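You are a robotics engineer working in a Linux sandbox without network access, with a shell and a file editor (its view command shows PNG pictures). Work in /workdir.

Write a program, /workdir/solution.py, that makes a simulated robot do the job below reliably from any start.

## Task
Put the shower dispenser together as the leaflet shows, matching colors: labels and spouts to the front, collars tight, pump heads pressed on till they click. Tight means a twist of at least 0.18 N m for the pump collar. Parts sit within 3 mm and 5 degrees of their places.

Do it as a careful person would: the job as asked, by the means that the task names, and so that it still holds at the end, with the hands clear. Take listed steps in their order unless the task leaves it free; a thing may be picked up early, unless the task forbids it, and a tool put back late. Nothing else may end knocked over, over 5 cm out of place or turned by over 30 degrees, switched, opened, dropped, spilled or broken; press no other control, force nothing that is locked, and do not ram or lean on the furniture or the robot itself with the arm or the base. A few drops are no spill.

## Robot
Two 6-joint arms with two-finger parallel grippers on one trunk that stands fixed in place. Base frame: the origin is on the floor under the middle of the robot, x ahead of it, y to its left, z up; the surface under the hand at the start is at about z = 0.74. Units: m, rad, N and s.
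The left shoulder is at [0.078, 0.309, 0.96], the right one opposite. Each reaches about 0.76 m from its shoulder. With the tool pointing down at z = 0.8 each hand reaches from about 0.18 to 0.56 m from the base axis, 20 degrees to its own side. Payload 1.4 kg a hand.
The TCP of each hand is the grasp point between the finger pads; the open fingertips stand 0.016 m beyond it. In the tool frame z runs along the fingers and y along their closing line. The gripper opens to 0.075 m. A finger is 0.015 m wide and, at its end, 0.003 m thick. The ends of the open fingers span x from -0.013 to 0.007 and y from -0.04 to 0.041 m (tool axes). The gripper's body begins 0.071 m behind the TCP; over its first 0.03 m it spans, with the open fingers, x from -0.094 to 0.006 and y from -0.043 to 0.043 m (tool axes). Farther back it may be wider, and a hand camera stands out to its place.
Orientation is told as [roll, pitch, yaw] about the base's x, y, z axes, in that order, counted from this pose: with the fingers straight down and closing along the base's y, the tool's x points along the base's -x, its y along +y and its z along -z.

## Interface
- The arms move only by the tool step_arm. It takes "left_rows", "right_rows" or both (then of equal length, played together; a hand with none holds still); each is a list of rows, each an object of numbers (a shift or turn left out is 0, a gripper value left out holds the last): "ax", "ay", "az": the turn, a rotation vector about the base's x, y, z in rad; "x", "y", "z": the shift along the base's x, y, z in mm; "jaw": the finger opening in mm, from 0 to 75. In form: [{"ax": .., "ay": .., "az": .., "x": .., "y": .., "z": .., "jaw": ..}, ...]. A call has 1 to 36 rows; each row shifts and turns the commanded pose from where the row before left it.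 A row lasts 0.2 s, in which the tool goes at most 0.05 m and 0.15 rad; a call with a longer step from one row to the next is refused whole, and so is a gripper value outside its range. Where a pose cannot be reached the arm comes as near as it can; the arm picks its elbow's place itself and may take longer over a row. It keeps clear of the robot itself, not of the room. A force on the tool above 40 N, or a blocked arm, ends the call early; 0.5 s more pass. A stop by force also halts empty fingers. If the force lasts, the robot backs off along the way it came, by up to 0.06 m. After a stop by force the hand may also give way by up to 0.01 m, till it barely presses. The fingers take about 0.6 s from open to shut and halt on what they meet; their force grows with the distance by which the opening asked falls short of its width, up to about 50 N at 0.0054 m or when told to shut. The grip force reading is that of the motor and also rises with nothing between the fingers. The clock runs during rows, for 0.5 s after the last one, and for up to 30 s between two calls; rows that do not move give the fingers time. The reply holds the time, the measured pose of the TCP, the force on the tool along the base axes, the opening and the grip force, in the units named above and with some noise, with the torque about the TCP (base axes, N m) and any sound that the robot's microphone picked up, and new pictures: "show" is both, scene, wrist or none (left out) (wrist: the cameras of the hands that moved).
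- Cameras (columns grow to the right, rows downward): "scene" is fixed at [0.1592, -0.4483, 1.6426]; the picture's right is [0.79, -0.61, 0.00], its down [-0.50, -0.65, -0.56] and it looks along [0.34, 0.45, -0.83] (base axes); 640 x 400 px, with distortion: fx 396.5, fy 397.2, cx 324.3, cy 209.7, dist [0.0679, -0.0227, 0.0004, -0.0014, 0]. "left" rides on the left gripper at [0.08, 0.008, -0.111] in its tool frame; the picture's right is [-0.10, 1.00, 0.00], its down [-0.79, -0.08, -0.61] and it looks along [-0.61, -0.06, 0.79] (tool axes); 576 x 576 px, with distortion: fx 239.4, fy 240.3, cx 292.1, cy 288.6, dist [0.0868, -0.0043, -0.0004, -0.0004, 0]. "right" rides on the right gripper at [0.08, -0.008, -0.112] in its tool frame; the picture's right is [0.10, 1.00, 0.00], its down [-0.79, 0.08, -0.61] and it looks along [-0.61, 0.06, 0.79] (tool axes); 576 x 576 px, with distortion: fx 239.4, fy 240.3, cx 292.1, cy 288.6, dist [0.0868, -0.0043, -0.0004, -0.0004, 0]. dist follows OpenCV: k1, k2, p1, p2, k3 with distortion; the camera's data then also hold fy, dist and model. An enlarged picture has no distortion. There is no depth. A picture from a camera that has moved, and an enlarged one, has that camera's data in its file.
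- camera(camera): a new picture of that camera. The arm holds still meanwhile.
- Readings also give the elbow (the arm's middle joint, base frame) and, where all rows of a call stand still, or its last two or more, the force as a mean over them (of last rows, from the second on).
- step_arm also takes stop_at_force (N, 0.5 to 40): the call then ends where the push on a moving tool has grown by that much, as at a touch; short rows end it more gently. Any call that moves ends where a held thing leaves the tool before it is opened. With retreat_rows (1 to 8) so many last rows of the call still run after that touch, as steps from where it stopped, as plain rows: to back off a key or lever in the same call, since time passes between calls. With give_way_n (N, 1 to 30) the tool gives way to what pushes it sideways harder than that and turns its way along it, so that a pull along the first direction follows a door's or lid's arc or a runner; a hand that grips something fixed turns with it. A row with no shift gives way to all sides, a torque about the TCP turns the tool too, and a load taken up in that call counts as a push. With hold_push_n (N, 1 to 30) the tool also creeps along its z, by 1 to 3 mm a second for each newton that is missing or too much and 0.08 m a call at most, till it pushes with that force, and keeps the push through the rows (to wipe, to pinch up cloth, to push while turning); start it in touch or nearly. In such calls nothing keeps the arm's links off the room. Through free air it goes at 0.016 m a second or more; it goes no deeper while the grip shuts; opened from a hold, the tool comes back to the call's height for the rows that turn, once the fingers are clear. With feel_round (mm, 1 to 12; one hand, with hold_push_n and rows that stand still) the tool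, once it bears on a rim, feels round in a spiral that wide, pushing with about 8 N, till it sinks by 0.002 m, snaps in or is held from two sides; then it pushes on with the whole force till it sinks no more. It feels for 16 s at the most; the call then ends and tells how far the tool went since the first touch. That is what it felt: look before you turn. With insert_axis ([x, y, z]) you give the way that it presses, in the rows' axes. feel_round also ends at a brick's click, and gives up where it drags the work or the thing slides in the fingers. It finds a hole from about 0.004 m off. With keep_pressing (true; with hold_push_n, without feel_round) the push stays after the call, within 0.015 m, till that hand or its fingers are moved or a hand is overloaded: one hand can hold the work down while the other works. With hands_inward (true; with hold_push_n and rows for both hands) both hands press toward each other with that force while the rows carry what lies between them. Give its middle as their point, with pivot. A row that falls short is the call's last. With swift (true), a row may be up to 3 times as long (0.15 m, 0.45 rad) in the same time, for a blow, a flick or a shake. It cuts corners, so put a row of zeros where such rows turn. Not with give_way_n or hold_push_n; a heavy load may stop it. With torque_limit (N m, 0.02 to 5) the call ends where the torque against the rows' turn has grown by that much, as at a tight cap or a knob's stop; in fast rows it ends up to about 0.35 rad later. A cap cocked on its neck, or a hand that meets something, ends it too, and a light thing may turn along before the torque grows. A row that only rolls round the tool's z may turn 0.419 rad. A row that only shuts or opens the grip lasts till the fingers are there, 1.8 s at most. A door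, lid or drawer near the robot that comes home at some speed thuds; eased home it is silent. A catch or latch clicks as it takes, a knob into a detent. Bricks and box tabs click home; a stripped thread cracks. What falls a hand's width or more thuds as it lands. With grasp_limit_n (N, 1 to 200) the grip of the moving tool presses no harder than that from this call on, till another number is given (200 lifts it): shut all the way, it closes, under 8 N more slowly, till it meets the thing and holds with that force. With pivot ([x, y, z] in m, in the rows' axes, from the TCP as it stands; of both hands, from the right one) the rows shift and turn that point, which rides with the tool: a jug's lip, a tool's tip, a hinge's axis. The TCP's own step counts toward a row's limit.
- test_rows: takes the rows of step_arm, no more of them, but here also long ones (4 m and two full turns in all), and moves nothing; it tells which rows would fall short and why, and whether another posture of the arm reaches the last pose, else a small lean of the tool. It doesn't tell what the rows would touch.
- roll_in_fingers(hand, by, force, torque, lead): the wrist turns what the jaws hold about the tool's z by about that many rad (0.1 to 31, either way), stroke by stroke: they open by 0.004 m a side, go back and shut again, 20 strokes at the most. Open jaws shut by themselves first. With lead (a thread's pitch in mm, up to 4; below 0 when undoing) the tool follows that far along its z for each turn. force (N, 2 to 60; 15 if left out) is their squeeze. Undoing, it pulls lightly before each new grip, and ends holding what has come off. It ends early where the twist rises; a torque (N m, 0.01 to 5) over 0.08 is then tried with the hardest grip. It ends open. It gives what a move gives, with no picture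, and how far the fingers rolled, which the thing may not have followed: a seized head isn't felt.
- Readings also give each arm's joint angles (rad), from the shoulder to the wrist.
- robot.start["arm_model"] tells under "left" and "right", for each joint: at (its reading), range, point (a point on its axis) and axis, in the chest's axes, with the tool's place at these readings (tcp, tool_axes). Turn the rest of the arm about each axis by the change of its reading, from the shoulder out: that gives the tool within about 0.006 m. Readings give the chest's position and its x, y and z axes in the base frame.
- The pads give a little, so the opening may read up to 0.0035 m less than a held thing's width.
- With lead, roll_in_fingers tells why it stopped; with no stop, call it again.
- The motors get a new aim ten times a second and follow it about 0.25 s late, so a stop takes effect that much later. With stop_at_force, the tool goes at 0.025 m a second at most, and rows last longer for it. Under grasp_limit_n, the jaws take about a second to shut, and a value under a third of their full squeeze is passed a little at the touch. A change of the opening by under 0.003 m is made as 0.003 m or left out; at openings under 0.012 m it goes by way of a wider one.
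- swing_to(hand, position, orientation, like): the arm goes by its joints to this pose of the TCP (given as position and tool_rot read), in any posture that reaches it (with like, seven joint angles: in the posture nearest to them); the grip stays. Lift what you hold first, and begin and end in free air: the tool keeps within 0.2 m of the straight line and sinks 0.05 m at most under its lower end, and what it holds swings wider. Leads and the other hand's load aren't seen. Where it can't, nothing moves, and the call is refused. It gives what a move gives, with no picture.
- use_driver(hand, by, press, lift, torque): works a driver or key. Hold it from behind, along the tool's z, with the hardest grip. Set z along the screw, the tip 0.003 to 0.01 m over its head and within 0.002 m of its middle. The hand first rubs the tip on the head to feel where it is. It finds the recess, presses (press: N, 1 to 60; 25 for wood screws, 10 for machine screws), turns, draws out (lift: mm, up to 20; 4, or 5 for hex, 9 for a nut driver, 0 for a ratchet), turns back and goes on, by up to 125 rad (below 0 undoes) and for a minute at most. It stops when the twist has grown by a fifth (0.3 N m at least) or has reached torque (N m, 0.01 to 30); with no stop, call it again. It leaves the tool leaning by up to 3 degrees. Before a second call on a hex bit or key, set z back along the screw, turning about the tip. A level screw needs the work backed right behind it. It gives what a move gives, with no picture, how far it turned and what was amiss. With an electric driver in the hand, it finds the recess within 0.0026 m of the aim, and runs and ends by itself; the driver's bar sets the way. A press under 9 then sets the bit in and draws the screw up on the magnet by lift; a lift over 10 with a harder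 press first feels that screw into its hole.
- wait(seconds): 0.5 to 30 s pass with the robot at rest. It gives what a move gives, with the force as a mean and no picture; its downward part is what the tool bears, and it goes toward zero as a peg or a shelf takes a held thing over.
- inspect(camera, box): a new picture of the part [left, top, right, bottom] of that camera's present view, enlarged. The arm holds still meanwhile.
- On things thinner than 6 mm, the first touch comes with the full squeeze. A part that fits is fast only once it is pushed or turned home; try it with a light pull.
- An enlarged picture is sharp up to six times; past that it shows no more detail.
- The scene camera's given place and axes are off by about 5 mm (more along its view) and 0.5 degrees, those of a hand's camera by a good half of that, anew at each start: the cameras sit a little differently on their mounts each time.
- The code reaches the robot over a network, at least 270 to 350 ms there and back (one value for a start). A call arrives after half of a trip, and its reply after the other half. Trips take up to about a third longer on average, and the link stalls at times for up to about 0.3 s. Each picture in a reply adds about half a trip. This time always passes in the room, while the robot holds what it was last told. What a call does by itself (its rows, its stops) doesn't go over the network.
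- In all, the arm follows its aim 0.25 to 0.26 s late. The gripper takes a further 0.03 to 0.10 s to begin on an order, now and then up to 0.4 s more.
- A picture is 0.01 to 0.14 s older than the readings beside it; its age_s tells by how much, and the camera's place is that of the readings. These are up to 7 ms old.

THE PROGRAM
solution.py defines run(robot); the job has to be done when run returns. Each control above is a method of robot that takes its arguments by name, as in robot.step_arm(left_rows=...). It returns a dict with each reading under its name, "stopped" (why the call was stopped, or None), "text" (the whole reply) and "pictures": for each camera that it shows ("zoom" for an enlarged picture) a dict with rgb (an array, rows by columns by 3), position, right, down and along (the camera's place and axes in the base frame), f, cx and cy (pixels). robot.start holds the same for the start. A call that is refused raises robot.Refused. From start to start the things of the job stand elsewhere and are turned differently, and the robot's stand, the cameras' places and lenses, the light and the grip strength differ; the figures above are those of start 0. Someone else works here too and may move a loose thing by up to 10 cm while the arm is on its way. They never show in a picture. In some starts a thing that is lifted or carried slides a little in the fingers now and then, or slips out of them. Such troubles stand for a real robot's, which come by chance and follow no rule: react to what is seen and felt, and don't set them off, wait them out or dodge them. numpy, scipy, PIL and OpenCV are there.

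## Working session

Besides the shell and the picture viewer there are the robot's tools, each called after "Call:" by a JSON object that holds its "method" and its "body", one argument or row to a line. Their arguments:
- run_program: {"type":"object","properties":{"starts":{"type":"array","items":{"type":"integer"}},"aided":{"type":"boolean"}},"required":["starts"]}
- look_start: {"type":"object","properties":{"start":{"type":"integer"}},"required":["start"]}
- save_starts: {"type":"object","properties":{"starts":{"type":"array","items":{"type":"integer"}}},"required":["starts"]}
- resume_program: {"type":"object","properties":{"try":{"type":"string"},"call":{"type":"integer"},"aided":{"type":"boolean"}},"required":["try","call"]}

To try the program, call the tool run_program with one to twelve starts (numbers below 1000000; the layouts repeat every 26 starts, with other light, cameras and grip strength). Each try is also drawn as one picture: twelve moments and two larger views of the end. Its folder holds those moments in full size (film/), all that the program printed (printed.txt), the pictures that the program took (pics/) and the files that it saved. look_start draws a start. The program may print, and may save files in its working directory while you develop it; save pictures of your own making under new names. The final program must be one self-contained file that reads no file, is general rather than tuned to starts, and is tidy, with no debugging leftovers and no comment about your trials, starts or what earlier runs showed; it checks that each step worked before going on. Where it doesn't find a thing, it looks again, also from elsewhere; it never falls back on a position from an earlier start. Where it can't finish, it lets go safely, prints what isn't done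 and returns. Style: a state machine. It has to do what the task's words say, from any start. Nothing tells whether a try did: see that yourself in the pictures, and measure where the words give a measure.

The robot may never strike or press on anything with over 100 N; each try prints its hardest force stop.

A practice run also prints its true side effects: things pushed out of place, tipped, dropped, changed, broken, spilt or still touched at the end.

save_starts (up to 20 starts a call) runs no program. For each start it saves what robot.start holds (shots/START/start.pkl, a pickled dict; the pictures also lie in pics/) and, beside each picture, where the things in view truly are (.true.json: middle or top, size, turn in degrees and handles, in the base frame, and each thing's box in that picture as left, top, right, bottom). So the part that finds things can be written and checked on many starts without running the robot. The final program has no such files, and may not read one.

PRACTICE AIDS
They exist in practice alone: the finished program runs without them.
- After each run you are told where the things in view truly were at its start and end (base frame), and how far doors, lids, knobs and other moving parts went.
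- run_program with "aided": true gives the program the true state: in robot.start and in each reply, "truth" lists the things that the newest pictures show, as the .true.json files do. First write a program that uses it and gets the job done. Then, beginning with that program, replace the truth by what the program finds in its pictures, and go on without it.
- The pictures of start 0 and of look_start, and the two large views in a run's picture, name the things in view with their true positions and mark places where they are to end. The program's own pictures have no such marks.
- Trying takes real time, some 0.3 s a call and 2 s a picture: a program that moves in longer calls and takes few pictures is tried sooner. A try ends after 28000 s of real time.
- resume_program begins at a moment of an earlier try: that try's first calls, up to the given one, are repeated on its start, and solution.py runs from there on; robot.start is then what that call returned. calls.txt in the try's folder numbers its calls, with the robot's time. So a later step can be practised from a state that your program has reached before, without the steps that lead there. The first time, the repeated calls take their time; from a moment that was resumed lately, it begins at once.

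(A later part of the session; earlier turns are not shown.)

```bash
cd /workdir && cat src/g_world.py src/f_parts.py
```

```text
# ----------------------------------------------------------------------------------------------------- the world

BOARD_IN_RACK, BOARD_IN_HOLDER = shift(-0.11, 0.26), shift(-0.045)
BOARD_HALF, TABLE_AREA = np.array([0.16, 0.39]), np.array([[-0.21, -0.52], [0.36, 0.56]])
LEAFLET = shift(0.18) @ turn(Y, 24 * DEG), Shape([block(0, 80, -185, 185, 0, 290)])
TRAY = shift(0.25, 0.39), Shape([block(0, 330, -100, 100, -8, 12)])
PLATFORM = np.eye(4), Shape([block(-300, 150, -420, 420, 500, 950)])


class World:
    """What is known of the arms and the things, and how pictures add to it."""

    def __init__(self, start):
        self.belief = belief = Belief()
        self.arms = [Arm(belief, name, start) for name in SIDES]
        self.holder, self.rack = Thing(belief, 'holder', HOLDER, 'wood'), Thing(belief, 'rack', RACK, 'wood')
        self.trough, self.yoke = Thing(belief, 'trough', TROUGH, 'white'), Thing(belief, 'yoke', YOKE, 'wood')
        self.bottles = [Thing(belief, colour + ' bottle', BOTTLE, colour) for colour in COLOURS]
        self.heads = [Thing(belief, colour + ' head', HEAD, colour) for colour in COLOURS]
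        self.pumps = [Thing(belief, f'pump {k}', PUMP, 'white') for k in (1, 2, 3)]
        self.collars = [Thing(belief, f'collar {k}', COLLAR, 'black') for k in (1, 2, 3)]
        self.things = [self.holder, self.rack, *self.bottles, self.yoke, self.trough, *self.pumps, *self.collars,
                       *self.heads]

    @property
    def board(self):
        return self.rack.pose @ BOARD_IN_RACK if self.rack.known else self.holder.pose @ BOARD_IN_HOLDER

    def other(self, arm):
        return self.arms[arm is self.arms[0]]

    def known(self, *but):
        return [thing for thing in self.things if thing not in but and all(t.known for t in [thing, *thing.bearers])]

    def carried(self, thing):
        return any(arm.held is thing for arm in self.arms)

    def ground(self, points, border=0.0):
        """The height of the mat or the table under points."""
        if not (self.rack.known or self.holder.known):
            return np.full(points.shape[:-1], MAT)
        on_board = (np.abs(apply(inverse(self.board), points)[..., :2]) < BOARD_HALF + border).all(-1)
        return np.where(on_board, MAT, TABLE)

    def on_table(self, points):
        if not (self.rack.known or self.holder.known):
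            return np.ones(points.shape[:-1], bool)
        xy = apply(inverse(self.board), points)[..., :2]
        return ((xy > TABLE_AREA[0]) & (xy < TABLE_AREA[1])).all(-1)

    def bodies(self, but=None):
        """The poses and shapes of all that may hide a thing."""
        return ([(thing.pose, thing.shape) for thing in self.known(but)]
                + [(arm.pose, hand_shape(round(arm.width / MM))) for arm in self.arms])

    def blockers(self, camera, but=None):
        view = inverse(camera.pose)
        return np.vstack([apply(view @ T, shape.triangles) for T, shape in self.bodies(but)])

    def match(self, picture, thing):
        """Matches a thing's outline where it is thought to be."""
        T, J = self.belief.relative(picture.camera, thing)
        return register(picture, thing.shape, thing.tint, T, J @ self.belief.cov @ J.T,
                        self.blockers(picture.camera, thing))

    def match_guess(self, picture, thing, T, rest):
        """Matches a thing's outline from a guessed pose, of which only the place in the picture is sure."""
        seen, J = inverse(picture.camera.pose) @ T, adjoint(inverse(T)) @ picture.camera.jacobian()
        A = adjoint(pose(T[:3, :3].T, thing.shape.centre))
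        cov = J @ self.belief.cov @ J.T + (A * rest.sigma ** 2) @ A.T + 1e-12 * np.eye(6)
        across = skew(unit(apply(seen, thing.shape.centre[None])[0])) @ seen[:3, :3]
        H = np.c_[across, -across @ skew(thing.shape.centre)] / (0.002 + 0.04 * thing.shape.radius)
        return register(picture, thing.shape, thing.tint, seen, np.linalg.inv(np.linalg.inv(cov) + H.T @ H),
                        self.blockers(picture.camera, thing))

    def check(self, picture, thing):
        """Corrects the estimate by a thing in a picture, if it is there. Gives the match."""
        match = self.match(picture, thing)
        if match.points >= 20 and match.support > thing.kind.needed:
            self.belief.learn(picture.camera, thing, match.T, match.info, match.pull)
        return match

    def watch(self, pictures, things, insist=()):
        """Corrects the estimate by some things in some pictures. Gives, for each picture and thing, 1 if it is there,
        -1 if it is not, and 0 if that can't be seen. To insist on a thing is to allow, where the outlines fit badly,
        that it has slid or that the arms are farther off than they use to be."""
        def worth(matches):
            return sum(max(m.support - thing.kind.needed, -0.03) * min(m.points / 100, 1)
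                       for (_, thing), m in matches.items())

        before = self.belief.save()
        matches = {(picture, thing): self.check(picture, thing) for picture in pictures for thing in things}
        if insist and any(m.points >= 20 and m.support < thing.kind.needed + 0.12 * (m.points >= 60)
                          for (_, thing), m in matches.items() if thing in insist or m.points >= 60):
            first = self.belief.save()
            self.belief.restore(before)
            self.doubt(insist)
            wider = {pair: self.check(*pair) for pair in sorted(matches, key=lambda pair: -matches[pair].points)}
            if worth(wider) > worth(matches) + 0.12:
                matches = wider
            else:
                self.belief.restore(first)
        seen = {pair: np.sign(m.support - pair[1].kind.needed) * (m.points >= 20) for pair, m in matches.items()}
        for (picture, thing), there in seen.items():
            if there > 0:
                self.read_label(picture, thing)
        return np.array([[seen[picture, thing] for thing in things] for picture in pictures])

    def doubt(self, things):
        for thing in dict.fromkeys([thing, *thing.bearers][-1] for thing in things):
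            if self.carried(thing):
                pads = apply(inverse(thing.local), np.array([[0, 0, PAD]]))[0]
                thing.loosen(spread([4, 0.5, 4], [2, 9, 2]), thing.parent.pose, pads)
            else:
                thing.loosen(spread([5, 5, 0.1], [0.05, 0.05, 3]), about=thing.shape.centre)
        for arm in self.arms:
            arm.posture.fade(np.full(6, 0.6), 2.2)

    def check_mount(self, picture, arm):
        """Finds from the fingers' outline where the camera sits on its hand."""
        T, J = self.belief.relative(arm.camera, arm)
        shape = hand_shape(round(arm.width / MM))
        match = register(picture, shape, 'black', T, J @ self.belief.cov @ J.T, np.zeros((0, 3, 3)))
        if match.support > 0.36:
            self.belief.learn(arm.camera, arm, match.T, 0.3 * match.info, 0.3 * match.pull)

    def guesses(self, chart, kind, middle, radius):
        """Poses on the table at which a chart may show a kind of thing, the likeliest first."""
        found = []
        for rest in kind.rests:
            centre = apply(rest.pose, kind.shape.centre[None])[0]
            for spot in chart.spots(middle, radius, MAT + centre[Z], kind.size):
                poses = (shift(*spot[:2], self.ground(spot[None], 0.01)[0]) @ turn(Z, rest.yaws)
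                         @ shift(*-centre[:2]) @ rest.pose)
                fits = chart.overlay(kind.shape, poses, 0.008 + 0.7 * kind.shape.radius)
                found += [(score, T, rest) for score, T in sorted(fits, key=lambda fit: -fit[0])[:2]]
        found.sort(key=lambda guess: -guess[0])
        return [guess for guess in found[:6] if guess[0] > max(0.3, 0.6 * found[0][0])]

    def search(self, picture, thing, middle, radius):
        """Looks for a thing on the table round a point. Tells whether it was found."""
        def allowed(places):
            return self.on_table(places) if thing.tint in HUES else self.ground(places, -0.006) == MAT

        chart, best = Chart(picture, thing.tint, self.bodies(thing), allowed), None
        for _, T, rest in self.guesses(chart, thing.kind, middle, radius):
            match = self.match_guess(picture, thing, T, rest)
            there = picture.camera.pose @ match.T
            centre = apply(there, thing.shape.centre[None])
            score = chart.overlay(thing.shape, there[None], 0.0)[0][0]
            free = all(o.shape.distance(apply(inverse(o.pose), centre))[0] > 0.004 for o in self.known(thing))
            whole = picture.inside(picture.project(apply(match.T, thing.shape.points))).mean() > 0.75
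            if (free and whole and match.points >= 40 and match.support > thing.kind.support and score > 0.38
                    and (best is None or score + match.support > best[0])):
                best = score + match.support, T, rest, match
        if best is None:
            return False
        _, T, rest, match = best
        thing.restart(Room, T, rest.sigma, thing.shape.centre)
        thing.known, thing.label = True, np.zeros(4)
        self.belief.learn(picture.camera, thing, match.T, match.info, match.pull)
        self.read_label(picture, thing)
        return True

    def read_dots(self, picture):
        """How much of each colour shows on the floor of each socket."""
        spots = np.array([[(SOCKET_X + r * np.cos(a), y + r * np.sin(a), FLOOR) for r in (3, 7, 11) for a in range(6)]
                          for y in SOCKETS]) * MM
        uv = picture.project(apply(inverse(picture.camera.pose) @ self.holder.pose, spots))
        return np.array([(sample(picture.likeness(colour), uv) * picture.inside(uv)).mean(1) for colour in COLOURS])

    def read_label(self, picture, bottle):
        """Gathers which face of a bottle has the label."""
        if bottle.kind is not BOTTLE:
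            return
        T = inverse(picture.camera.pose) @ bottle.pose
        label = [(-26, y, z) for y in (-14, 0, 14) for z in (50, 60, 70, 80, 89)]
        bare = [(-26, y, z) for y in (-14, 0, 14) for z in (12, 22, 33, 99)]
        blockers = self.blockers(picture.camera, bottle)
        for k in range(4):
            face = T @ turn(Z, k * np.pi / 2)
            P = apply(face, np.array(label + bare) * MM)
            uv = picture.project(P)
            seen = picture.inside(uv) & (unit(P) @ face[:3, X] > 0.2) & ~hidden(P, blockers)
            like = sample(picture.likeness(bottle.tint), uv[:, None])[:, 0]
            on, off = like[:len(label)][seen[:len(label)]], like[len(label):][seen[len(label):]]
            if len(on) >= 5 and len(off) >= 3 and off.mean() > 0.6:
                bottle.label[k] += np.clip(5 * (off.mean() - on.mean() - 0.4), -1, 1)


# ----------------------------------------------------------------------------------------------------- the parts

PAD = 6 * MM
OVER_RIM, OVER_WAY = 4.5 * MM, 14 * MM
ALL_ROUND = np.arange(0, 360, 10)


def grips(point, headings, leans, width, merit=0.0, slant=0.0, short=0.0):
    """Tool poses in a part's frame that have the pads at a point, or level with it and short of it; the widths that
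    they close on, and their merits."""
    heading, lean = (a.ravel() * DEG for a in np.meshgrid(headings, leans))
    tools = (shift(*np.array(point) * MM) @ turn(Y, slant * DEG) @ turn(Z, heading) @ shift(-short * MM)
             @ leaning(0.0, lean) @ shift(z=-PAD))
    return tools, np.full(len(tools), width * MM), np.full(len(tools), merit)


@dataclass
class Rest:
    """A way to lie on the table: the pose at yaw 0, the yaws to try in a search and how well the pose then holds."""
    pose: np.ndarray
    yaws: np.ndarray
    sigma: np.ndarray


def standing(yaws=(0,), height=0.0, sigma=(0.4, 0.25)):
    return Rest(shift(z=height * MM), np.array(yaws) * DEG, spread([60, 60, sigma[0]], [sigma[1], sigma[1], 8]))


def lying(height, tilt=90, sigma=(6, 6)):
    return Rest(shift(z=height * MM) @ turn(Y, tilt * DEG), np.arange(0, 360, 15) * DEG,
                spread([60, 60, sigma[0]], [sigma[1], sigma[1], 8]))


@dataclass(eq=False)
class Kind:
    """A kind of part."""
    shape: Shape
    size: float                     # of the spot that it makes in a picture
    support: float                  # the share of its outline that a picture has to show to find it
    rests: list                     # the ways in which it may lie, the usual one first
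    holds: list = field(default_factory=list)       # sets of grips, the best first
    yaws: tuple = (0,)              # at which it may be put in its place
    rims: tuple = ((0, 1),)         # on its way down: the heights at which it meets one, and its leeway there, in mm
    lift: float = 0.05              # how far it is lifted straight up
    drop: float = 0.0               # how far over its place it may be let go
    aside: tuple = (0, 0)           # how far it keeps to the back at its last rim and at its first one, in mm

    def __post_init__(self):
        self.entry = self.rims[0][0] * MM + OVER_WAY
        self.needed = max(0.35, 0.82 * self.support)        # to see it where it is expected
        self.round = len(self.yaws) > 2
        self.foot = self.shape.points[self.shape.points[:, Z] < MM]
        if self.holds:
            holds = [[column[self.leaves_room(*hold[:2])] for column in hold] for hold in self.holds]
            self.grips, self.widths, self.merits = (np.concatenate(column) for column in zip(*holds))
            self.usual = np.nonzero((self.merits == 0) & (self.grips[:, Z, Z] < -0.6))[0][::3]

    def leaves_room(self, tools, widths):
        """Which grips touch the part with nothing but the ends of the fingers."""
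        balls = hand_balls(widths[0] + 2 * MM, 1.0)[TIPS:]
        return (self.shape.distance(apply(tools, balls[:, :3])) - balls[:, 3]).min(1) > -0.5 * MM


UPRIGHT, ANY_LEAN = np.arange(-12, 80, 6), np.arange(-135, 180, 7.5)
SQUARE, FULL_TURN = (0, 90, 180, 270), range(0, 360, 20)
HOLDER = Kind(holder_shape(), 0.12, 0.55, [standing(range(-40, 41, 8), sigma=(0.2, 0.05))],
              [grips((SOCKET_X + 4, y, BLOCK_TOP - 7), (0,), range(0, 43, 6), 14.6) for y in (-PITCH / 2, PITCH / 2)])
RACK = Kind(rack_shape(), 0.07, 0.45, [standing(range(-24, 25, 8), sigma=(0.2, 0.05))])
TROUGH = Kind(trough_shape(), 0.06, 0.54, [standing(range(0, 180, 6))],
              [grips((x, 0, 18.5), (90, 270), UPRIGHT, 2) for x in (-19.5, 19.5)], (0, 180), ((28, 2.5), (6, 1.3)),
              aside=(0.5, -4.5))
BOTTLE = Kind(bottle_shape(), 0.07, 0.45, [standing(range(0, 90, 10), sigma=(4, 3)), lying(26, sigma=(6, 5)),
                                           lying(14, 72)],
              [grips((0, 0, 123), ALL_ROUND, ANY_LEAN, 24)]
              + [grips((0, 0, z), SQUARE, ANY_LEAN, 52, -0.7) for z in (30, 55, 85)]
              + [grips((0, 0, z), SQUARE, range(120, 160, 3), 52, merit, short=short)
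                 for z, short, merit in ((24, 10, -1.0), (16, 13, -1.4), (9, 16, -2.0), (6, 19, -3.0))], (0,), ((28, 1.2),))
YOKE = Kind(yoke_shape(), 0.06, 0.5, [standing(range(0, 180, 6), 12, (3, 0.4)), standing(range(0, 180, 6))],
            [grips((0, y, 8 - abs(slant) / 4), (90, 270), np.arange(-48, 60, 6), 44, -abs(y) / 300 - (slant / 12) ** 2, slant)
             for y in (0, -34, 34) for slant in (0, -7, 7, -14, 14, -17, 17)], (0, 180), ((22.7, 1.3),), drop=0.008)
PUMP = Kind(pump_shape(), 0.025, 0.42, [lying(2.5, 85, (3, 2))],
            [grips((0, 0, 126), ALL_ROUND, UPRIGHT, 14), grips((0, 0, 122), ALL_ROUND, ANY_LEAN, 14, -1.5)],
            FULL_TURN, ((108, 3),), 0.125)
COLLAR = Kind(collar_shape(), 0.03, 0.42, [standing()], [grips((0, 0, 15), ALL_ROUND, UPRIGHT, 31)], FULL_TURN,
              ((42, 3), (8, 1.2)))
HEAD = Kind(head_shape(), 0.028, 0.48, [standing(range(0, 360, 15))],
            [grips((0, 0, 19), [h for h in ALL_ROUND if abs(np.cos(h * DEG)) > 0.6], UPRIGHT, 25)], (0,), ((14.5, 0.9),))


class Thing(Frame):
    def __init__(self, belief, name, kind, tint):
        super().__init__(belief, Room, np.eye(4), spread(1, 1))
        self.name, self.kind, self.shape, self.tint = name, kind, kind.shape, tint
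        self.known = False
        self.label = np.zeros(4)        # how much speaks for the label being on each face
        self.failed = []                # the moves with it that went wrong

    @property
    def points(self):
        return apply(self.pose, self.shape.points)

    @property
    def centre(self):
        return apply(self.pose, self.shape.centre[None])[0]

    @property
    def tilt(self):
        return np.arccos(np.clip(self.pose[Z, Z], -1, 1))

    @property
    def bearers(self):
        """The things that this one rides on, the nearest first."""
        return [self.parent] + self.parent.bearers if isinstance(self.parent, Thing) else []

    @property
    def mislabelled(self):
        """Whether the label has been seen on another face than the one at -x."""
        return self.label.max() > self.label[0] + 0.5

    def face_label(self):
        if self.mislabelled:
            k = int(np.argmax(self.label))
            self.rename(turn(Z, k * np.pi / 2))
            self.label = np.roll(self.label, -k)
```

```bash
cd /workdir && cat src/a_geometry.py src/d_belief.py
```

```text
"""Puts the shower dispenser together.

The readings of the arms are some degrees off and their joints stick, so the program keeps one joint estimate of
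the arms' errors and of all parts. Every picture corrects it by matching the parts' outlines. A state machine takes
the parts through the leaflet's steps and checks each of them before it goes on.

Units are m, rad and N; shapes are given in mm. A pose is a 4 x 4 matrix, a twist is (shift, turn).
"""
from dataclasses import dataclass, field
from functools import lru_cache
from itertools import permutations

import cv2
import numpy as np
from scipy.spatial.transform import Rotation

MM = 1e-3
DEG = np.pi / 180
X, Y, Z = 0, 1, 2
TABLE, MAT = 0.740, 0.748


# ------------------------------------------------------------------------------------------------- rigid motions

def shift(x=0.0, y=0.0, z=0.0):
    """Translations; arrays give a stack of them."""
    T = np.tile(np.eye(4), np.broadcast(x, y, z).shape + (1, 1))
    T[..., X, 3], T[..., Y, 3], T[..., Z, 3] = x, y, z
    return T


def turn(axis, angle):
    """Rotations about a coordinate axis; an array gives a stack of them."""
    T = np.tile(np.eye(4), np.shape(angle) + (1, 1))
    a, b = (axis + 1) % 3, (axis + 2) % 3
    T[..., a, a] = T[..., b, b] = np.cos(angle)
    T[..., b, a], T[..., a, b] = np.sin(angle), -np.sin(angle)
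    return T


def pose(R, p):
    T = shift(*p)
    T[:3, :3] = R
    return T


def inverse(T):
    return np.linalg.inv(T)


def apply(T, points):
    return points @ np.swapaxes(T[..., :3, :3], -1, -2) + T[..., None, :3, 3]


def skew(v):
    return np.cross(np.eye(3), np.asarray(v)[..., None, :])


def rotvec(T):
    return Rotation.from_matrix(T[..., :3, :3]).as_rotvec()


def sweep(w):
    """Maps a twist's linear part to the shift that it gives while it turns by w."""
    a, W = max(np.linalg.norm(w), 1e-4), skew(w)
    return np.eye(3) + (1 - np.cos(a)) / a ** 2 * W + (a - np.sin(a)) / a ** 3 * W @ W


def motion(twist):
    return pose(Rotation.from_rotvec(twist[3:]).as_matrix(), sweep(twist[3:]) @ twist[:3])


def twist_of(T):
    w = rotvec(T)
    return np.r_[np.linalg.solve(sweep(w), T[:3, 3]), w]


def adjoint(T):
    R = T[:3, :3]
    return np.block([[R, skew(T[:3, 3]) @ R], [np.zeros((3, 3)), R]])


def length(v):
    return np.linalg.norm(v, axis=-1)


def unit(v):
    return v / (length(v)[..., None] + 1e-30)


def ramp(value, zero, one):
    return np.clip((value - zero) / (one - zero), 0, 1)


def spread(shifts, turns):
    """Standard deviations of a twist, from mm and degrees."""
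    return np.r_[np.ones(3) * shifts * MM, np.ones(3) * turns * DEG]


# ---------------------------------------------------------------------------------------------------- kinematics

SIDES = {'left': 1.0, 'right': -1.0}
DOWN = turn(Y, np.pi)
UPPER_ARM, FOREARM, WRIST = 0.264, np.array([0.245, 0.0, 0.06]), 0.074
TCP = np.array([0.044, 0.0, 0.1663])
ELBOW_BEND = np.arctan2(FOREARM[Z], FOREARM[X])
AXES = (Z, Y, Y, Y, X, Z)
LINKS = (np.eye(4), shift(x=0.02), shift(z=UPPER_ARM) @ turn(Y, -np.pi / 2), shift(*FOREARM) @ turn(Y, -np.pi / 2),
         shift(z=-WRIST), np.eye(4))
LOWEST = np.array([-1.9, -1.536, ELBOW_BEND + 0.2, -1.536, -1.536, -2.059])
HIGHEST = np.array([1.9, 2.059, 2.8, 1.536, 1.536, 2.059])


def chain(base, q):
    """The frames of the six joints and of the tool, for joint angles of shape (..., 6)."""
    frames = [base]
    for k, (link, axis) in enumerate(zip(LINKS, AXES)):
        frames.append(frames[-1] @ link @ turn(axis, q[..., k]))
    return np.stack(frames[1:] + [frames[-1] @ DOWN @ shift(*TCP)], -3)


def joint_twists(frames):
    """The twist that each joint gives the tool, as the columns of a matrix."""
    axes = frames[np.arange(6), :3, AXES]
    return np.c_[np.cross(frames[:6, :3, 3], axes), axes].T


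def joints_for(base, tool):
    """Joint angles for tool poses. Out of reach the elbow's angle goes on falling, beyond its limit."""
    T = inverse(base) @ tool
    wrist = T[..., :3, 3] - T[..., :3, :3] @ TCP
    yaw = np.arctan2(wrist[..., Y], wrist[..., X])
    M = turn(Z, -yaw) @ T @ DOWN
    pitch = np.arctan2(M[..., X, Z], M[..., Z, Z])
    out = np.hypot(wrist[..., X], wrist[..., Y]) - LINKS[1][X, 3] + WRIST * np.sin(pitch)
    up = wrist[..., Z] + WRIST * np.cos(pitch)
    fore = length(FOREARM)
    cosine = (out ** 2 + up ** 2 - UPPER_ARM ** 2 - fore ** 2) / (2 * UPPER_ARM * fore)
    bend = np.arccos(np.clip(cosine, -1, 1)) - np.maximum(cosine - 1, 0)
    shoulder = np.arctan2(out, up) - np.arctan2(fore * np.sin(bend), UPPER_ARM + fore * np.cos(bend))
    elbow = bend + ELBOW_BEND
    return np.stack([yaw, shoulder, elbow, pitch + np.pi - shoulder - elbow, -np.arcsin(np.clip(M[..., Y, Z], -1, 1)),
                     np.arctan2(M[..., Y, X], M[..., Y, Y])], -1)


def leaning(heading, lean):
    """The tool's orientation with a level closing line, leaning from straight down towards the heading."""
    return turn(Z, heading) @ turn(Y, -np.asarray(lean)) @ DOWN


# ------------------------------------------------------------------------------------------------- the estimate

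class Belief:
    """A Kalman filter over the small errors of everything that is estimated, six numbers for each."""

    def __init__(self):
        self.cov = np.zeros((0, 0))
        self.members = []

    def add(self, member, sigma):
        self.cov = np.pad(self.cov, (0, 6))
        self.cov[-6:, -6:] = np.diag(sigma ** 2)
        self.members.append(member)
        return slice(len(self.cov) - 6, len(self.cov))

    def save(self):
        return self.cov.copy(), [dict(vars(member)) for member in self.members]

    def restore(self, saved):
        self.cov = saved[0].copy()
        for member, values in zip(self.members, saved[1]):
            vars(member).update(values)

    def relative(self, a, b):
        """The pose of frame b in frame a, and how the errors twist it."""
        return inverse(a.pose) @ b.pose, adjoint(inverse(b.pose)) @ (b.jacobian() - a.jacobian())

    def learn(self, a, b, T, info, pull=0.0):
        """Takes in a measurement of the pose of frame b in frame a."""
        x = np.zeros(len(self.cov))
        for _ in range(3):
            now, J = self.relative(a, b)
            gain = self.cov @ J.T @ np.linalg.inv(np.eye(6) + info @ J @ self.cov @ J.T)
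            step = gain @ (pull - info @ (twist_of(inverse(T) @ now) - J @ x)) - x
            x += step
            for member in self.members:
                member.correct(step[member.slot])
        self.cov -= gain @ (info @ J @ self.cov)
        self.cov = (self.cov + self.cov.T) / 2


class JointErrors:
    def __init__(self, belief, sigma):
        self.belief, self.sigma, self.value = belief, sigma, np.zeros(6)
        self.slot = belief.add(self, sigma)

    def correct(self, step):
        self.value = self.value + step

    def fade(self, kept, times=1.0):
        """Keeps only this share of what is known of each error; the rest may be so many times as large as usual."""
        cov = self.belief.cov
        self.value = self.value * kept
        cov[self.slot] *= kept[:, None]
        cov[:, self.slot] *= kept
        cov[self.slot, self.slot] += np.diag((times * self.sigma) ** 2 * (1 - kept ** 2))


class Room:
    """The frame that all others hang on."""
    pose = np.eye(4)

    @staticmethod
    def jacobian():
        return 0.0


class Frame:
    """An estimated pose that rides on a parent frame."""

    def __init__(self, belief, parent, local, sigma):
        self.belief, self.parent, self.local = belief, parent, local
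        self.slot = belief.add(self, sigma)

    @property
    def pose(self):
        return self.parent.pose @ self.local

    def jacobian(self):
        J = np.zeros((6, len(self.belief.cov)))
        J[:, self.slot] = adjoint(self.pose)
        return J + self.parent.jacobian()

    def correct(self, step):
        self.local = self.local @ motion(step)

    def cov_along(self, axes, sigma, about=(0, 0, 0)):
        """The covariance of a twist whose deviations are given along other axes, about a point of this frame."""
        A = adjoint(pose(self.pose[:3, :3].T @ axes[:3, :3], about))
        return (A * sigma ** 2) @ A.T

    def loosen(self, sigma, axes=Room.pose, about=(0, 0, 0)):
        self.belief.cov[self.slot, self.slot] += self.cov_along(axes, sigma, about)

    def restart(self, parent, T, sigma, about=(0, 0, 0)):
        """Forgets what was known, and takes the frame to be at the pose T."""
        self.parent, self.local = parent, inverse(parent.pose) @ T
        self.belief.cov[self.slot] = self.belief.cov[:, self.slot] = 0
        self.loosen(sigma, about=about)

    def hang_on(self, parent):
        """Lets the frame ride on another parent from now on, with all that is known of it."""
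        self.local, J = self.belief.relative(parent, self)
        self.parent = parent
        cov = self.belief.cov
        cov[self.slot] = J @ cov
        cov[:, self.slot] = cov @ J.T

    def rename(self, change):
        """Turns the frame within its thing, by one of the thing's symmetries."""
        A, cov = adjoint(inverse(change)), self.belief.cov
        self.local = self.local @ change
        cov[self.slot] = A @ cov[self.slot]
        cov[:, self.slot] = cov[:, self.slot] @ A.T
```

```bash
cd /workdir && cat dev/harness.py dev/full.py dev/ed.py && ls runs | tail -5 && grep -n -i "trouble" runs/019_start5*/log.txt runs/019_start163/log.txt | cut -c1-220 | head -60
```

```text
"""development wrapper: recording, checkpoints, logging"""
import sys,os,pickle,time,io,traceback
sys.path.insert(0,'/workdir/dev')
import main as M
from main import *
from rec import Rec
np.set_printoptions(precision=2,suppress=True,linewidth=200)
SHARED={k:v for k,v in vars(M).items() if isinstance(v,Kind)}
SHARED.update({k+'.shape':v.shape for k,v in list(SHARED.items())})
class P(pickle.Pickler):
    def persistent_id(s,o):
        if isinstance(o,Rec) or type(o).__name__=='Mock': return 'robot'
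        if isinstance(o,(Kind,Shape)):
            for k,v in SHARED.items():
                if v is o: return k
class U(pickle.Unpickler):
    robot=None
    def persistent_load(s,k): return s.robot if k=='robot' else SHARED[k]
def dumps(o):
    f=io.BytesIO();P(f).dump(o);return f.getvalue()
def loads(b,robot=None):
    u=U(io.BytesIO(b));u.robot=robot;return u.load()
def entries(path):
    with open(path,'rb') as f:
        while True:
            try: yield pickle.load(f)
            except (EOFError,pickle.UnpicklingError): return
class Log:
    def __init__(s,robot): s.robot=robot;s.f=open('log.txt','w');s.ck=open('ck.pkl','wb');s.ov=open('ov.pkl','wb');s.t=0
    def __call__(s,*a):
        s.t=s.robot.last.get('time_s',s.t);print('%d %.0f'%(s.robot.n,s.t),*a,file=s.f,flush=True)
def instrument(job,robot):
    log=Log(robot);job_world=job.world
    watch0,search0,settle0,pic0=World.match,World.search,Driver.settle,Driver.picture
    def match(w,picture,thing):
        m=watch0(w,picture,thing);d=twist_of(inverse(inverse(picture.camera.pose)@thing.pose)@m.T)
        c=motion(d)[:3]@np.r_[thing.shape.centre,1]-thing.shape.centre
        log('   see',picture.n,thing.name,'%.2f/%d d=%.1f %.1fdeg'%(m.support,m.points,length(c)*1e3,np.degrees(length(d[3:]))))
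        pickle.dump((picture.n,thing.name,m.T,m.support,{t.name:inverse(picture.camera.pose)@t.pose for t in w.known()},[(inverse(picture.camera.pose)@a.pose,a.width) for a in w.arms]),log.ov);log.ov.flush()
        return m
    def search(w,picture,thing,*a):
        r=search0(w,picture,thing,*a);log('   search',thing.name,r,thing.centre.round(3) if r else '');return r
    miss0=Job.miss
    def miss(j):
        r=miss0(j);l='  miss %.1f h %.1f %s'%(r[0]*1e3,r[1]*1e3,(inverse(j.place(r[1]))@j.step.thing.pose)[:2,3]*1e3)
        if l!=getattr(log,'lastmiss',0): log(l)
        log.lastmiss=l;return r
    def settle(d,arm,tool,point,tol,**k):
        n=robot.n;settle0(d,arm,tool,point,tol,**k);log('  settle %d calls'%(robot.n-n),((arm.pose-tool)@np.r_[point,1])[:3]*1e3)
    follow0=Driver.follow
    def follow(d,arm,path,jaw=None,pause=0):
        q=arm.q;follow0(d,arm,path,jaw,pause)
        if pause: log('  nudge',np.degrees(path[-1]-q),'err',np.degrees(arm.q-path[-1]),'lead',np.degrees(arm.command-arm.link))
    Driver.follow=follow
    def picture(d,*a,**k):
        p=pic0(d,*a,**k);p.n=robot.n;return p
    Driver.picture=picture
    doubt0=World.doubt
    def doubt(w,t): log('   doubt');doubt0(w,t)
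    World.doubt=doubt
    Job.miss=miss
    World.match,World.search,Driver.settle=match,search,settle
    return log
def start(robot,resume=None):
    robot=Rec(robot)
    if resume:
        run,n=resume;e=[e for e in entries(f'/workdir/runs/{run}/ck.pkl') if e[0]==n][-1]
        job=loads(e[2],robot);robot.n=n;state=getattr(job,e[1])
    else: job=Job(robot);state=job.survey
    return robot,job,state,instrument(job,robot)
def checkpoint(job,robot,log,name):
    keep=job.driver.reply;job.driver.reply={k:v for k,v in keep.items() if k!='pictures'}
    pickle.dump((robot.n,name,dumps(job)),log.ck);log.ck.flush();job.driver.reply=keep
    s,m=job.step,job.move
    log('==',name,s.thing.name if s else '',('%s lean %.0f head %.0f %s'%(m.arm.name,np.degrees(np.arccos(-m.arm.pose[2,2])),np.degrees(np.arctan2(-m.arm.pose[0,1],m.arm.pose[1,1])),'' if m.final else 'STAGE')) if m else '','cpu %.0f'%time.process_time())
KEYS={'holder':'holder','trough':'trough','yoke':'yoke','teal bottle':'shampoo','purple bottle':'conditioner','orange bottle':'body wash','teal head':'teal pump','purple head':'purple pump','orange head':'orange pump','pump':'dip tube','collar':'collar'}
def truth_of(robot,thing):
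    key=KEYS.get(thing.name) or KEYS.get(thing.name.split()[0]);c=[t for t in robot.last.get('truth',[]) if key in t['name']]
    t=min(c,key=lambda t:length(np.array(t['centre'])-thing.centre)) if c else None
    return t and (t['centre'],t['yaw'],t['tilt'])
def status(job,robot,log,arm,tag):
    r=job.driver.reply;h=arm.name;extra=[l for l in r['text'].split('\n') if not l.startswith(('left','right','chest','time_s'))]
    log(tag,'z %.1f'%(arm.pose[2,3]*1e3),'lead',np.degrees(arm.command-arm.link),'F',r.get(h+'_mean force') or r[h+'_contact_force'],'T',r[h+'_torque'],'w %.1f g %.0f'%(arm.width*1e3,r[h+'_grasp_force']),truth_of(robot,job.step.thing),r['stopped'],extra,{k:v for k,v in r.items() if not k.startswith(('left','right','chest','time_s','text','pictures','truth','stopped','real','cpu'))})
def loop(robot,job,state,log,most=40,stop=None):
    while state:
        checkpoint(job,robot,log,state.__name__);name=state.__name__
        if stop and stop(job,state): break
        try:
            state=state()
            if name=='verify' and job.step.done:
                s=job.step;D=inverse(s.nearest_goal)@s.thing.pose;log('DONE',s.thing.name,(D[:3,3]*1e3).round(1),np.degrees(rotvec(D)).round(1),truth_of(robot,s.thing))
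        except (Trouble,robot.Refused) as t:
            print(robot.n,name,str(t)[:150]);log('TROUBLE',t);state=job.recover
            if job.troubles>=most: break
import sys;sys.path.insert(0,'/workdir/dev')
from harness import *
def run(robot):
    robot,job,state,log=start(robot)
    loop(robot,job,state,log,most=7)
def sub(path,old,new,count=1):
    path=path if path.startswith('/') else '/workdir/'+path
    s=open(path).read();assert s.count(old)>=1,(path,old);open(path,'w').write(s.replace(old,new,count))
def between(path,a,b,new):
    path=path if path.startswith('/') else '/workdir/'+path
    s=open(path).read();i=s.index(a);j=s.index(b,i+1) if b else len(s);open(path,'w').write(s[:i]+new+s[j:])
018_start27
018_start33
019_start163
019_start53
019_start54
runs/019_start53/log.txt:243:132 196 TROUBLE the left arm was stopped: stopped in row 5 (left hand): the held thing left the tool; the commanded pose is now the measured one
runs/019_start53/log.txt:1019:450 704 TROUBLE out of the reach of the left arm
runs/019_start53/log.txt:1023:452 706 TROUBLE row 1 steps farther than a row can; nothing moved
runs/019_start53/log.txt:1027:453 706 TROUBLE row 1 steps farther than a row can; nothing moved
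runs/019_start53/log.txt:1031:455 708 TROUBLE row 1 steps farther than a row can; nothing moved
runs/019_start53/log.txt:1035:456 708 TROUBLE row 1 steps farther than a row can; nothing moved
runs/019_start53/log.txt:1039:457 708 TROUBLE row 1 steps farther than a row can; nothing moved
runs/019_start53/log.txt:1043:458 708 TROUBLE row 1 steps farther than a row can; nothing moved
runs/019_start54/log.txt:187:80 98 TROUBLE the trough is not in its place
runs/019_start54/log.txt:357:174 242 TROUBLE the purple bottle is not between the fingers
runs/019_start163/log.txt:246:124 187 TROUBLE the purple bottle is not in the hand as it should be
```

```bash
cd /workdir && cat dev/txt.py dev/tr.py dev/est.py; cat dev/mock.py | head -150
```

```text
"""reply texts beyond the readings: txt.py RUN a b"""
import sys;sys.path.insert(0,'/workdir/dev')
from harness import *
for run in sys.argv[1].split(','):
  for n,name,kw,r,_ in entries(f'/workdir/runs/{run}/rec.pkl'):
    if int(sys.argv[2])<=n<=int(sys.argv[3]) and name not in('inspect','camera','start'):
        ex=[l for l in r['text'].split('\n') if not l.startswith(('left','right','chest','time_s'))]
        h='left' if 'left_rows' in kw else 'right'
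        if len(sys.argv)>4 or ex: print(run,n,name,h,len(kw.get(h+'_rows',[])),np.degrees(r[h+'_joint angles']).round() if len(sys.argv)>4 else '',' '.join(ex)[:400])
"""truth and readings over calls: tr.py RUN a b key..."""
import sys,pickle,numpy as np
run,a,b=sys.argv[1],int(sys.argv[2]),int(sys.argv[3]);keys=sys.argv[4:]
last={}
with open(f'/workdir/runs/{run}/rec.pkl','rb') as f:
    while True:
        try: n,name,kw,r,_=pickle.load(f)
        except Exception: break
        if n>b: break
        if n<a: continue
        h='left' if 'left_rows' in kw or kw.get('hand')=='left' or kw.get('camera')=='left' else 'right'
        s=f'{n} {name[:4]} {h[0]}'
        if h+'_position' in r:
            s+=' t%.0f n%d p%s F%s Tz%.2f w%.1f g%.0f'%(r['time_s'],len(kw.get(h+'_rows',[])),np.round(np.array(r[h+'_position'])*1e3).astype(int).tolist(),np.round(r[h+'_contact_force']).astype(int).tolist(),r[h+'_torque'][2],r[h+'_gripper_width']*1e3,r[h+'_grasp_force'])
            if kw.get('hold_push_n'): s+=' push%g'%kw['hold_push_n']
            if r.get('heard'): s+=' HEARD '+str(r['heard'])
            if r['stopped']: s+=' STOP '+r['stopped'][:70]
        seen={}
        for t in r.get('truth',[]):
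            if any(k in t['name'] for k in keys):
                i=seen[t['name']]=seen.get(t['name'],-1)+1;v=(tuple(int(round(x*1e3)) for x in t['centre']),t['yaw'],t['tilt'])
                if last.get((t['name'],i))!=v: s+=' | %s %s y%.0f t%.0f'%(t['name'].split()[-2][:6] if 'bottle' in t['name'] else t['name'].split()[0][:4]+t['name'].split()[-1][:3],*v)
                last[t['name'],i]=v
        print(s)
"""estimates at checkpoints: est.py RUN a b"""
import sys;sys.path.insert(0,'/workdir/dev')
from harness import *
np.set_printoptions(precision=1,suppress=True,linewidth=250)
run,a,b=sys.argv[1],int(sys.argv[2]),int(sys.argv[3]);only=sys.argv[4:]
for n,name,blob in entries(f'/workdir/runs/{run}/ck.pkl'):
    if a<=n<=b and (not only or name in only):
        j=loads(blob);w=j.world;H=w.holder.pose;c=w.belief.cov
        print(n,name[:7].ljust(7),'H',H[:3,3]*1e3,'%.1f'%np.degrees(yaw_of(H)),'sd%.1f'%(np.sqrt(c[w.holder.slot,w.holder.slot][1,1])*1e3),*[('%s o%s p%s'%(x.name[0],np.degrees(x.offset.value),np.degrees(x.posture.value))) for x in w.arms])
"""offline stand-in for the robot: kinematic arms with friction, truth-fed vision"""
import sys;sys.path.insert(0,'/workdir/dev')
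from harness import *
import copy
ST=pickle.load(open('/workdir/shots/0/start.pkl','rb'))
class Mock:
    Refused=RuntimeError
    def __init__(s,seed,board=None,lie=None):
        s.r=r=np.random.default_rng(seed);s.t=0.;s.n=0;s.hits={};s.pics=0
        bx,by=board or [(.548,-.02),(.498,-.02),(.448,.13),(.498,.03),(.498,.08),(.448,-.02),(.398,.03),(.398,.13),(.448,.08),(.548,.03)][seed%10]
        B=shift(bx,by,MAT);s.B=B;U=r.uniform;P={}
        P['holder']=B@shift(.045);P['rack']=B@shift(.11,-.26);P['yoke']=B@shift(-.095,-.255,.012)
        for k in range(3):
            P[f'pump {k+1}']=P['rack']@shift(0,.05-.05*k,.011);P[f'collar {k+1}']=B@shift(.005+U(-.02,.02),-.19-.065*k+U(-.012,.012))
        s.shape={t.name:t.shape for t in World(ST).things};s.kind={t.name:t.kind for t in World(ST).things}
        def put(n,f,gap=.008):
            for _ in range(500):
                T=f();pts=apply(T,s.shape[n].points)
                if all(s.shape[m].distance(apply(inverse(Q),pts)).min()>gap and s.shape[n].distance(apply(inverse(T)@Q,s.shape[m].points)).min()>gap for m,Q in P.items()): break
            P[n]=T
        put('trough',lambda:B@shift(U(-.135,-.06),U(-.04,.06))@turn(Z,r.normal(0,.35)))
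        for c,y in zip(COLOURS,(.316,.17,.245)): put(c+' head',lambda:B@shift(U(-.125,-.07),y+U(-.04,.02))@turn(Z,U(0,7)))
        lie=r.random()<.4 if lie is None else lie;lc=COLOURS[r.integers(3)]
        for c in COLOURS:
            if lie and c==lc: put(c+' bottle',lambda:shift(min(bx+U(.16,.21),.715),by+U(.27,.34),TABLE+.026)@turn(Z,U(-.3,.7))@turn(Y,np.pi/2)@turn(Z,r.integers(4)*np.pi/2))
            else: put(c+' bottle',lambda:B@shift(U(-.04,.135),U(.16,.33))@turn(Z,U(0,7)),.02)
        s.P=P;s.on={'pump 1':'rack','pump 2':'rack','pump 3':'rack'};s.A={}
        w=World(ST)
        for a in w.arms:
            s.A[a.name]=dict(mount=a.mount,base=a.mount@motion(r.normal(0,1,6)*spread(4,.3)),off=r.normal(0,1,6)*np.array([.6,.6,.6,2.2,2,2.2])*DEG,q=a.link.copy(),cmd=chain(a.mount,a.link)[-1],jaw=.075,width=.075,held=None,eye=a.eye,cam=a.eye@motion(r.normal(0,1,6)*spread(2,.2)),side=a.side)
        s.start=dict(ST);s.last={};s.turns={}
    def tool(s,h): a=s.A[h];return chain(a['base'],a['q']+a['off'])[-1]
    def reply(s,stopped=None):
        d=dict(stopped=stopped,text='',time_s=s.t,pictures={})
        for h,a in s.A.items():
            T=chain(a['mount'],a['q'])[-1];d[h+'_position']=T[:3,3];d[h+'_tool_rot']=Rotation.from_matrix((T@inverse(DOWN))[:3,:3]).as_euler('xyz');d[h+'_gripper_width']=a['width'];d[h+'_torque']=[0,0,.5];d[h+'_grasp_force']=0;d[h+'_contact_force']=[0,0,0]
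        s.last=d;return d
    def hit(s,k,v):
        if v<-.001: s.hits[k]=min(s.hits.get(k,(0,0)),(round(v*1e3),s.n))
    def step_arm(s,**kw):
        s.n+=1;h='left' if 'left_rows' in kw else 'right';a=s.A[h];rows=kw[h+'_rows'];assert 1<=len(rows)<=36
        s.t+=.2*len(rows)+.85
        if kw.get('hold_push_n'):
            if kw['hold_push_n']<14: return s.reply()
            n=a['held'][0];b=[c for c in s.on if 'bottle' in c];b=min(b,key=lambda b:length((s.P[b]-s.P[n])[:2,3]));T=s.P[b]@shift(z=HEAD_SEAT*MM)@inverse(a['held'][1]);a['q']=joints_for(a['base'],T)-a['off'];s.P[n]=T@a['held'][1];return dict(s.reply(),heard='snap')
        for row in rows:
            v=np.array([row.get(k,0) for k in 'xyz'])*MM;w=np.array([row.get(k,0) for k in('ax','ay','az')]);assert length(v)<=.05 and length(w)<=.15,(v,w)
            a['cmd']=pose(Rotation.from_rotvec(w).as_matrix()@a['cmd'][:3,:3],a['cmd'][:3,3]+v);c=joints_for(a['mount'],a['cmd'])
            k=s.r.uniform(.8,1.2,6);a['q']=np.clip(a['q'],c-k*np.array([.3,.75,.45,.7,.55,.5])*DEG,c+k*np.array([.3,.8,.8,.5,.5,.4])*DEG)
            T=s.tool(h)
            if a['held'] and a['held'][0]=='holder':
                Q=T@a['held'][1];Q=shift(*Q[:2,3],MAT)@turn(Z,np.arctan2(Q[Y,X],Q[X,X]));D=Q@inverse(s.P['holder'])
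                for n in ['holder']+[n for n in s.on if s.on[n]=='holder']: s.P[n]=D@s.P[n]
            elif a['held']: s.P[a['held'][0]]=T@a['held'][1]
            if 'jaw' in row: s.set_jaw(h,row['jaw']*MM)
            b=hand_balls(a['width'],a['side']);pts=apply(T,b[:,:3]);s.hit((h,'table'),(pts[:,Z]-b[:,3]-TABLE).min())
            for n,Q in s.P.items():
                if a['held'] and a['held'][0]==n: continue
                d=(s.shape[n].distance(apply(inverse(Q),pts))-b[:,3])
                if not (a['width']==.031 and not a['held']): s.hit((h,n),(d[FINGERS:] if n in('trough','holder') else d[TIPS:]).min())
        return s.reply()
    def set_jaw(s,h,jaw):
        a=s.A[h];T=s.tool(h);pad=apply(T,np.array([[0,0,PAD]]))[0];a['jaw']=jaw
        if a['held']:
            if jaw>a['held'][2]: s.drop(a['held'][0]);a['held']=None;a['width']=jaw
            return
        best=None
        for n,Q in s.P.items():
            k=s.kind[n]
            if k.holds:
                d=length(apply(Q@k.grips,np.array([[0,0,PAD]]))[:,0]-pad);i=np.argmin(d)
                if d[i]<.011 and jaw<k.widths[i]<a['width'] and (best is None or k.widths[i]>best[2]): best=d[i],n,k.widths[i],apply(inverse(T)@Q@k.grips[i],np.array([[0,0,PAD]]))[0]
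        if best and best[1].startswith('collar') and best[1] in s.on:
            n=best[1];a['width']=.031;s.t+=.8;s.turns[n]=s.turns.get(n,0)+1;s.P[n]=s.P[s.on[n]]@shift(z=max(117,123-s.turns[n])*MM)
        elif best:
            _,n,w,p=best;a['held']=(n,shift(y=-p[Y])@inverse(T)@s.P[n],w);a['width']=w-.001;s.on.pop(n,0);s.t+=.4
        else: a['width']=jaw
    def drop(s,n):
        if n=='holder': return
        Q=s.P[n];H=s.P['holder'];k=s.kind[n];bottles=[c+' bottle' for c in COLOURS if c+' bottle' in s.on]
        seats={id(TROUGH):[('holder',H@shift(-.03335,0,.008))],id(YOKE):[('holder',H@shift(.0255,0,.1143))],id(BOTTLE):[('holder',H@shift(.0255,y*MM,.008)) for y in SOCKETS]}.get(id(k)) or [(b,s.P[b]@shift(z={id(PUMP):PUMP_SEAT,id(COLLAR):COLLAR_SEAT+6,id(HEAD):HEAD_SEAT}[id(k)]*MM)) for b in bottles]
        for on,G in seats:
            D=inverse(G)@Q
            if length(D[:2,3])<.006 and D[Z,3]<.03:
                yaw=np.arctan2(D[Y,X],D[X,X]);s.P[n]=G@turn(Z,yaw if k in(PUMP,COLLAR,HEAD) else np.round(yaw/np.pi*2)*np.pi/2);s.on[n]=on;return
        if Q[Z,Z]>.7: s.P[n]=shift(*Q[:2,3],MAT)@turn(Z,np.arctan2(Q[Y,X],Q[X,X]))
        else:
            G=shift(*Q[:2,3],MAT+.026)@turn(Z,np.arctan2(Q[Y,Z],Q[X,Z]))@turn(Y,np.pi/2);D=inverse(G)@Q;s.P[n]=G@turn(Z,np.round(np.arctan2(D[Y,X],D[X,X])/np.pi*2)*np.pi/2)
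    def swing_to(s,hand,position,orientation):
        s.n+=1;s.A[hand]['cmd']=pose(Rotation.from_euler('xyz',orientation).as_matrix(),position)@DOWN;s.t+=1.5;return s.reply()
    def wait(s,seconds): s.n+=1;s.t+=seconds+.35;return s.reply()
    def camera(s,camera,box=None):
        s.n+=1;s.t+=.5;s.pics+=1;a=s.A[camera];C=chain(a['mount'],a['q'])[-1]@a['eye'];raw=dict(ST['pictures'][camera],position=C[:3,3],right=C[:3,0],down=C[:3,1],along=C[:3,2],true=s.tool(camera)@a['cam'],hand=camera)
        if box:
            assert min(box)>=0 and max(box)<=576;k=576/(box[2]-box[0]);raw.update(f=raw['f']*k,fy=raw['f']*k,cx=(raw['cx']-box[0])*k,cy=(raw['cy']-box[1])*k,dist=None)
        return dict(pictures={'zoom' if box else camera:raw})
    inspect=camera
def patch(m):
    def init(p,raw,camera):
        Lens.__init__(p,raw);p.camera=camera;u,_,vt=np.linalg.svd(np.c_[raw['right'],raw['down'],raw['along']]);p.read=pose(u@vt,raw['position']);p.true=raw.get('true');p.hand=raw.get('hand')
    Picture.__init__=init
    def twins(t): return [n for n in m.P if m.kind[n] is t.kind and (t.kind in(PUMP,COLLAR) or n==t.name)]
    def nearest(t,n,view,T):
        yaws={id(BOTTLE):4,id(TROUGH):2,id(YOKE):2,id(RACK):2,id(PUMP):360,id(COLLAR):360}.get(id(t.kind),1);S=view@m.P[n]@turn(Z,np.arange(yaws)*2*np.pi/yaws)
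        return S[np.argmax((S[:,:3,:3]*T[:3,:3]).sum((1,2)))]
    def measure(w,p,t,S,T):
        pts,normal,rim=outline(p,t.shape,S,w.blockers(p.camera,t),most=60)
        if len(pts)<6: return Match(T)
        Pp=apply(S,pts);uv=p.project(Pp);g=np.stack([((p.project(Pp+1e-5*a)-uv)*normal).sum(1) for a in S[:3,:3].T],1)/1e-5;J=np.c_[g,np.cross(pts,g)]
        k=25/len(pts)/(.12+(p.f[0]/np.median(Pp[:,Z])*.2*MM)**2);return Match(S,J.T@J*k,J.T@m.r.normal(0,1,len(pts))*k**.5*.7,.7,len(pts)*4)
    def match(w,p,t):
        m.t+=.15;T,J=w.belief.relative(p.camera,t);view=inverse(p.true);S=min((nearest(t,n,view,T) for n in twins(t)),key=lambda S:length((S-T)[:3,3]))
        d=twist_of(inverse(T)@S);C=J@w.belief.cov@J.T+np.diag(spread(1.5,1)**2);mm=measure(w,p,t,S,T)
        if d@np.linalg.solve(C,d)>45: return Match(T,points=measure(w,p,t,T,T).points,support=.1)
        return mm
    def search(w,p,t,middle,radius):
        m.t+=.5;view=inverse(p.true)
        for n in twins(t):
            S=view@m.P[n];T=p.camera.pose@S;c=apply(T,t.shape.centre[None])
            if t.kind is BOTTLE: k=turn(Z,m.r.integers(4)*np.pi/2);S=S@k;T=T@k
            if length((c[0]-middle)[:2])>radius or c[0,Z]>.86 or any(o.shape.distance(apply(inverse(o.pose),c))[0]<.004 for o in w.known(t)): continue
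            mm=measure(w,p,t,S,S)
            if mm.points<40 or p.inside(p.project(apply(S,t.shape.points))).mean()<.75: continue
            Q=m.P[n]@(k if t.kind is BOTTLE else np.eye(4));G=pose(Q[:3,:3],[*T[:2,3],Q[Z,3]])
            t.restart(Room,G,t.kind.rests[0].sigma,t.shape.centre);t.known,t.label=True,np.zeros(4);w.belief.learn(p.camera,t,mm.T,mm.info,mm.pull);w.read_label(p,t);return True
        return False
    def mount(w,p,arm): w.belief.learn(arm.camera,arm,inverse(m.A[arm.name]['cam'])@motion(m.r.normal(0,1,6)*spread(.4,.1)),np.diag(spread(.5,.3)**-2))
    def label(w,p,b):
        if b.kind is not BOTTLE: return
        T=inverse(p.camera.pose)@b.pose;S=inverse(p.true)@m.P[b.name]
        for k in range(4):
            F=T@turn(Z,k*np.pi/2);c=apply(F,np.array([[-.026,0,.07]]))
            if unit(c[0])@F[:3,X]>.2 and p.inside(p.project(c))[0] and not hidden(c,w.blockers(p.camera,b))[0]: b.label[k]+=1 if F[:3,X]@S[:3,X]>.7 else -1
    World.match,World.search,World.check_mount,World.read_label=match,search,mount,label
    World.read_dots=lambda w,p:np.eye(3)[::-1].copy()
def trial(seed,verbose=False,hook=None,**kw):
    m=Mock(seed,**kw);patch(m);job=Job(m);state=job.survey;t0=time.process_time();seq=[];troubles=[]
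    while state and m.t<2500:
        if verbose: print(m.n,'%.0f'%m.t,state.__name__,job.step.thing.name if job.step else '',end=' | ')
        if state.__name__=='release': seq.append(job.step.thing.name.split()[-1 if job.step.thing.tint in COLOURS else 0][:2]+job.move.arm.name[0].upper()+'%.0f'%np.degrees(np.arccos(-job.move.arm.pose[2,2]))+('' if job.move.final else '*'))
        if hook: hook(m,job,state)
        try: state=state()
        except Trouble as t:
            troubles.append(f'{state.__name__}: {t}')
            state=job.recover
            if len(troubles)>5: break
    ok=sum(n in m.on and m.on[n]!='rack' for n in m.P);lab=all((inverse(m.P['holder'])@m.P[c+' bottle'])[0,0]>.9 for c in COLOURS)
    print(seed,m.B[:2,3],'placed',ok,'' if lab else 'LABEL','t=%.0f cpu=%.0f pics=%d'%(m.t,time.process_time()-t0,m.pics),' '.join(seq),m.hits or '',troubles or '',list(m.turns.values()))
    return m,job
if __name__=='__main__':
```

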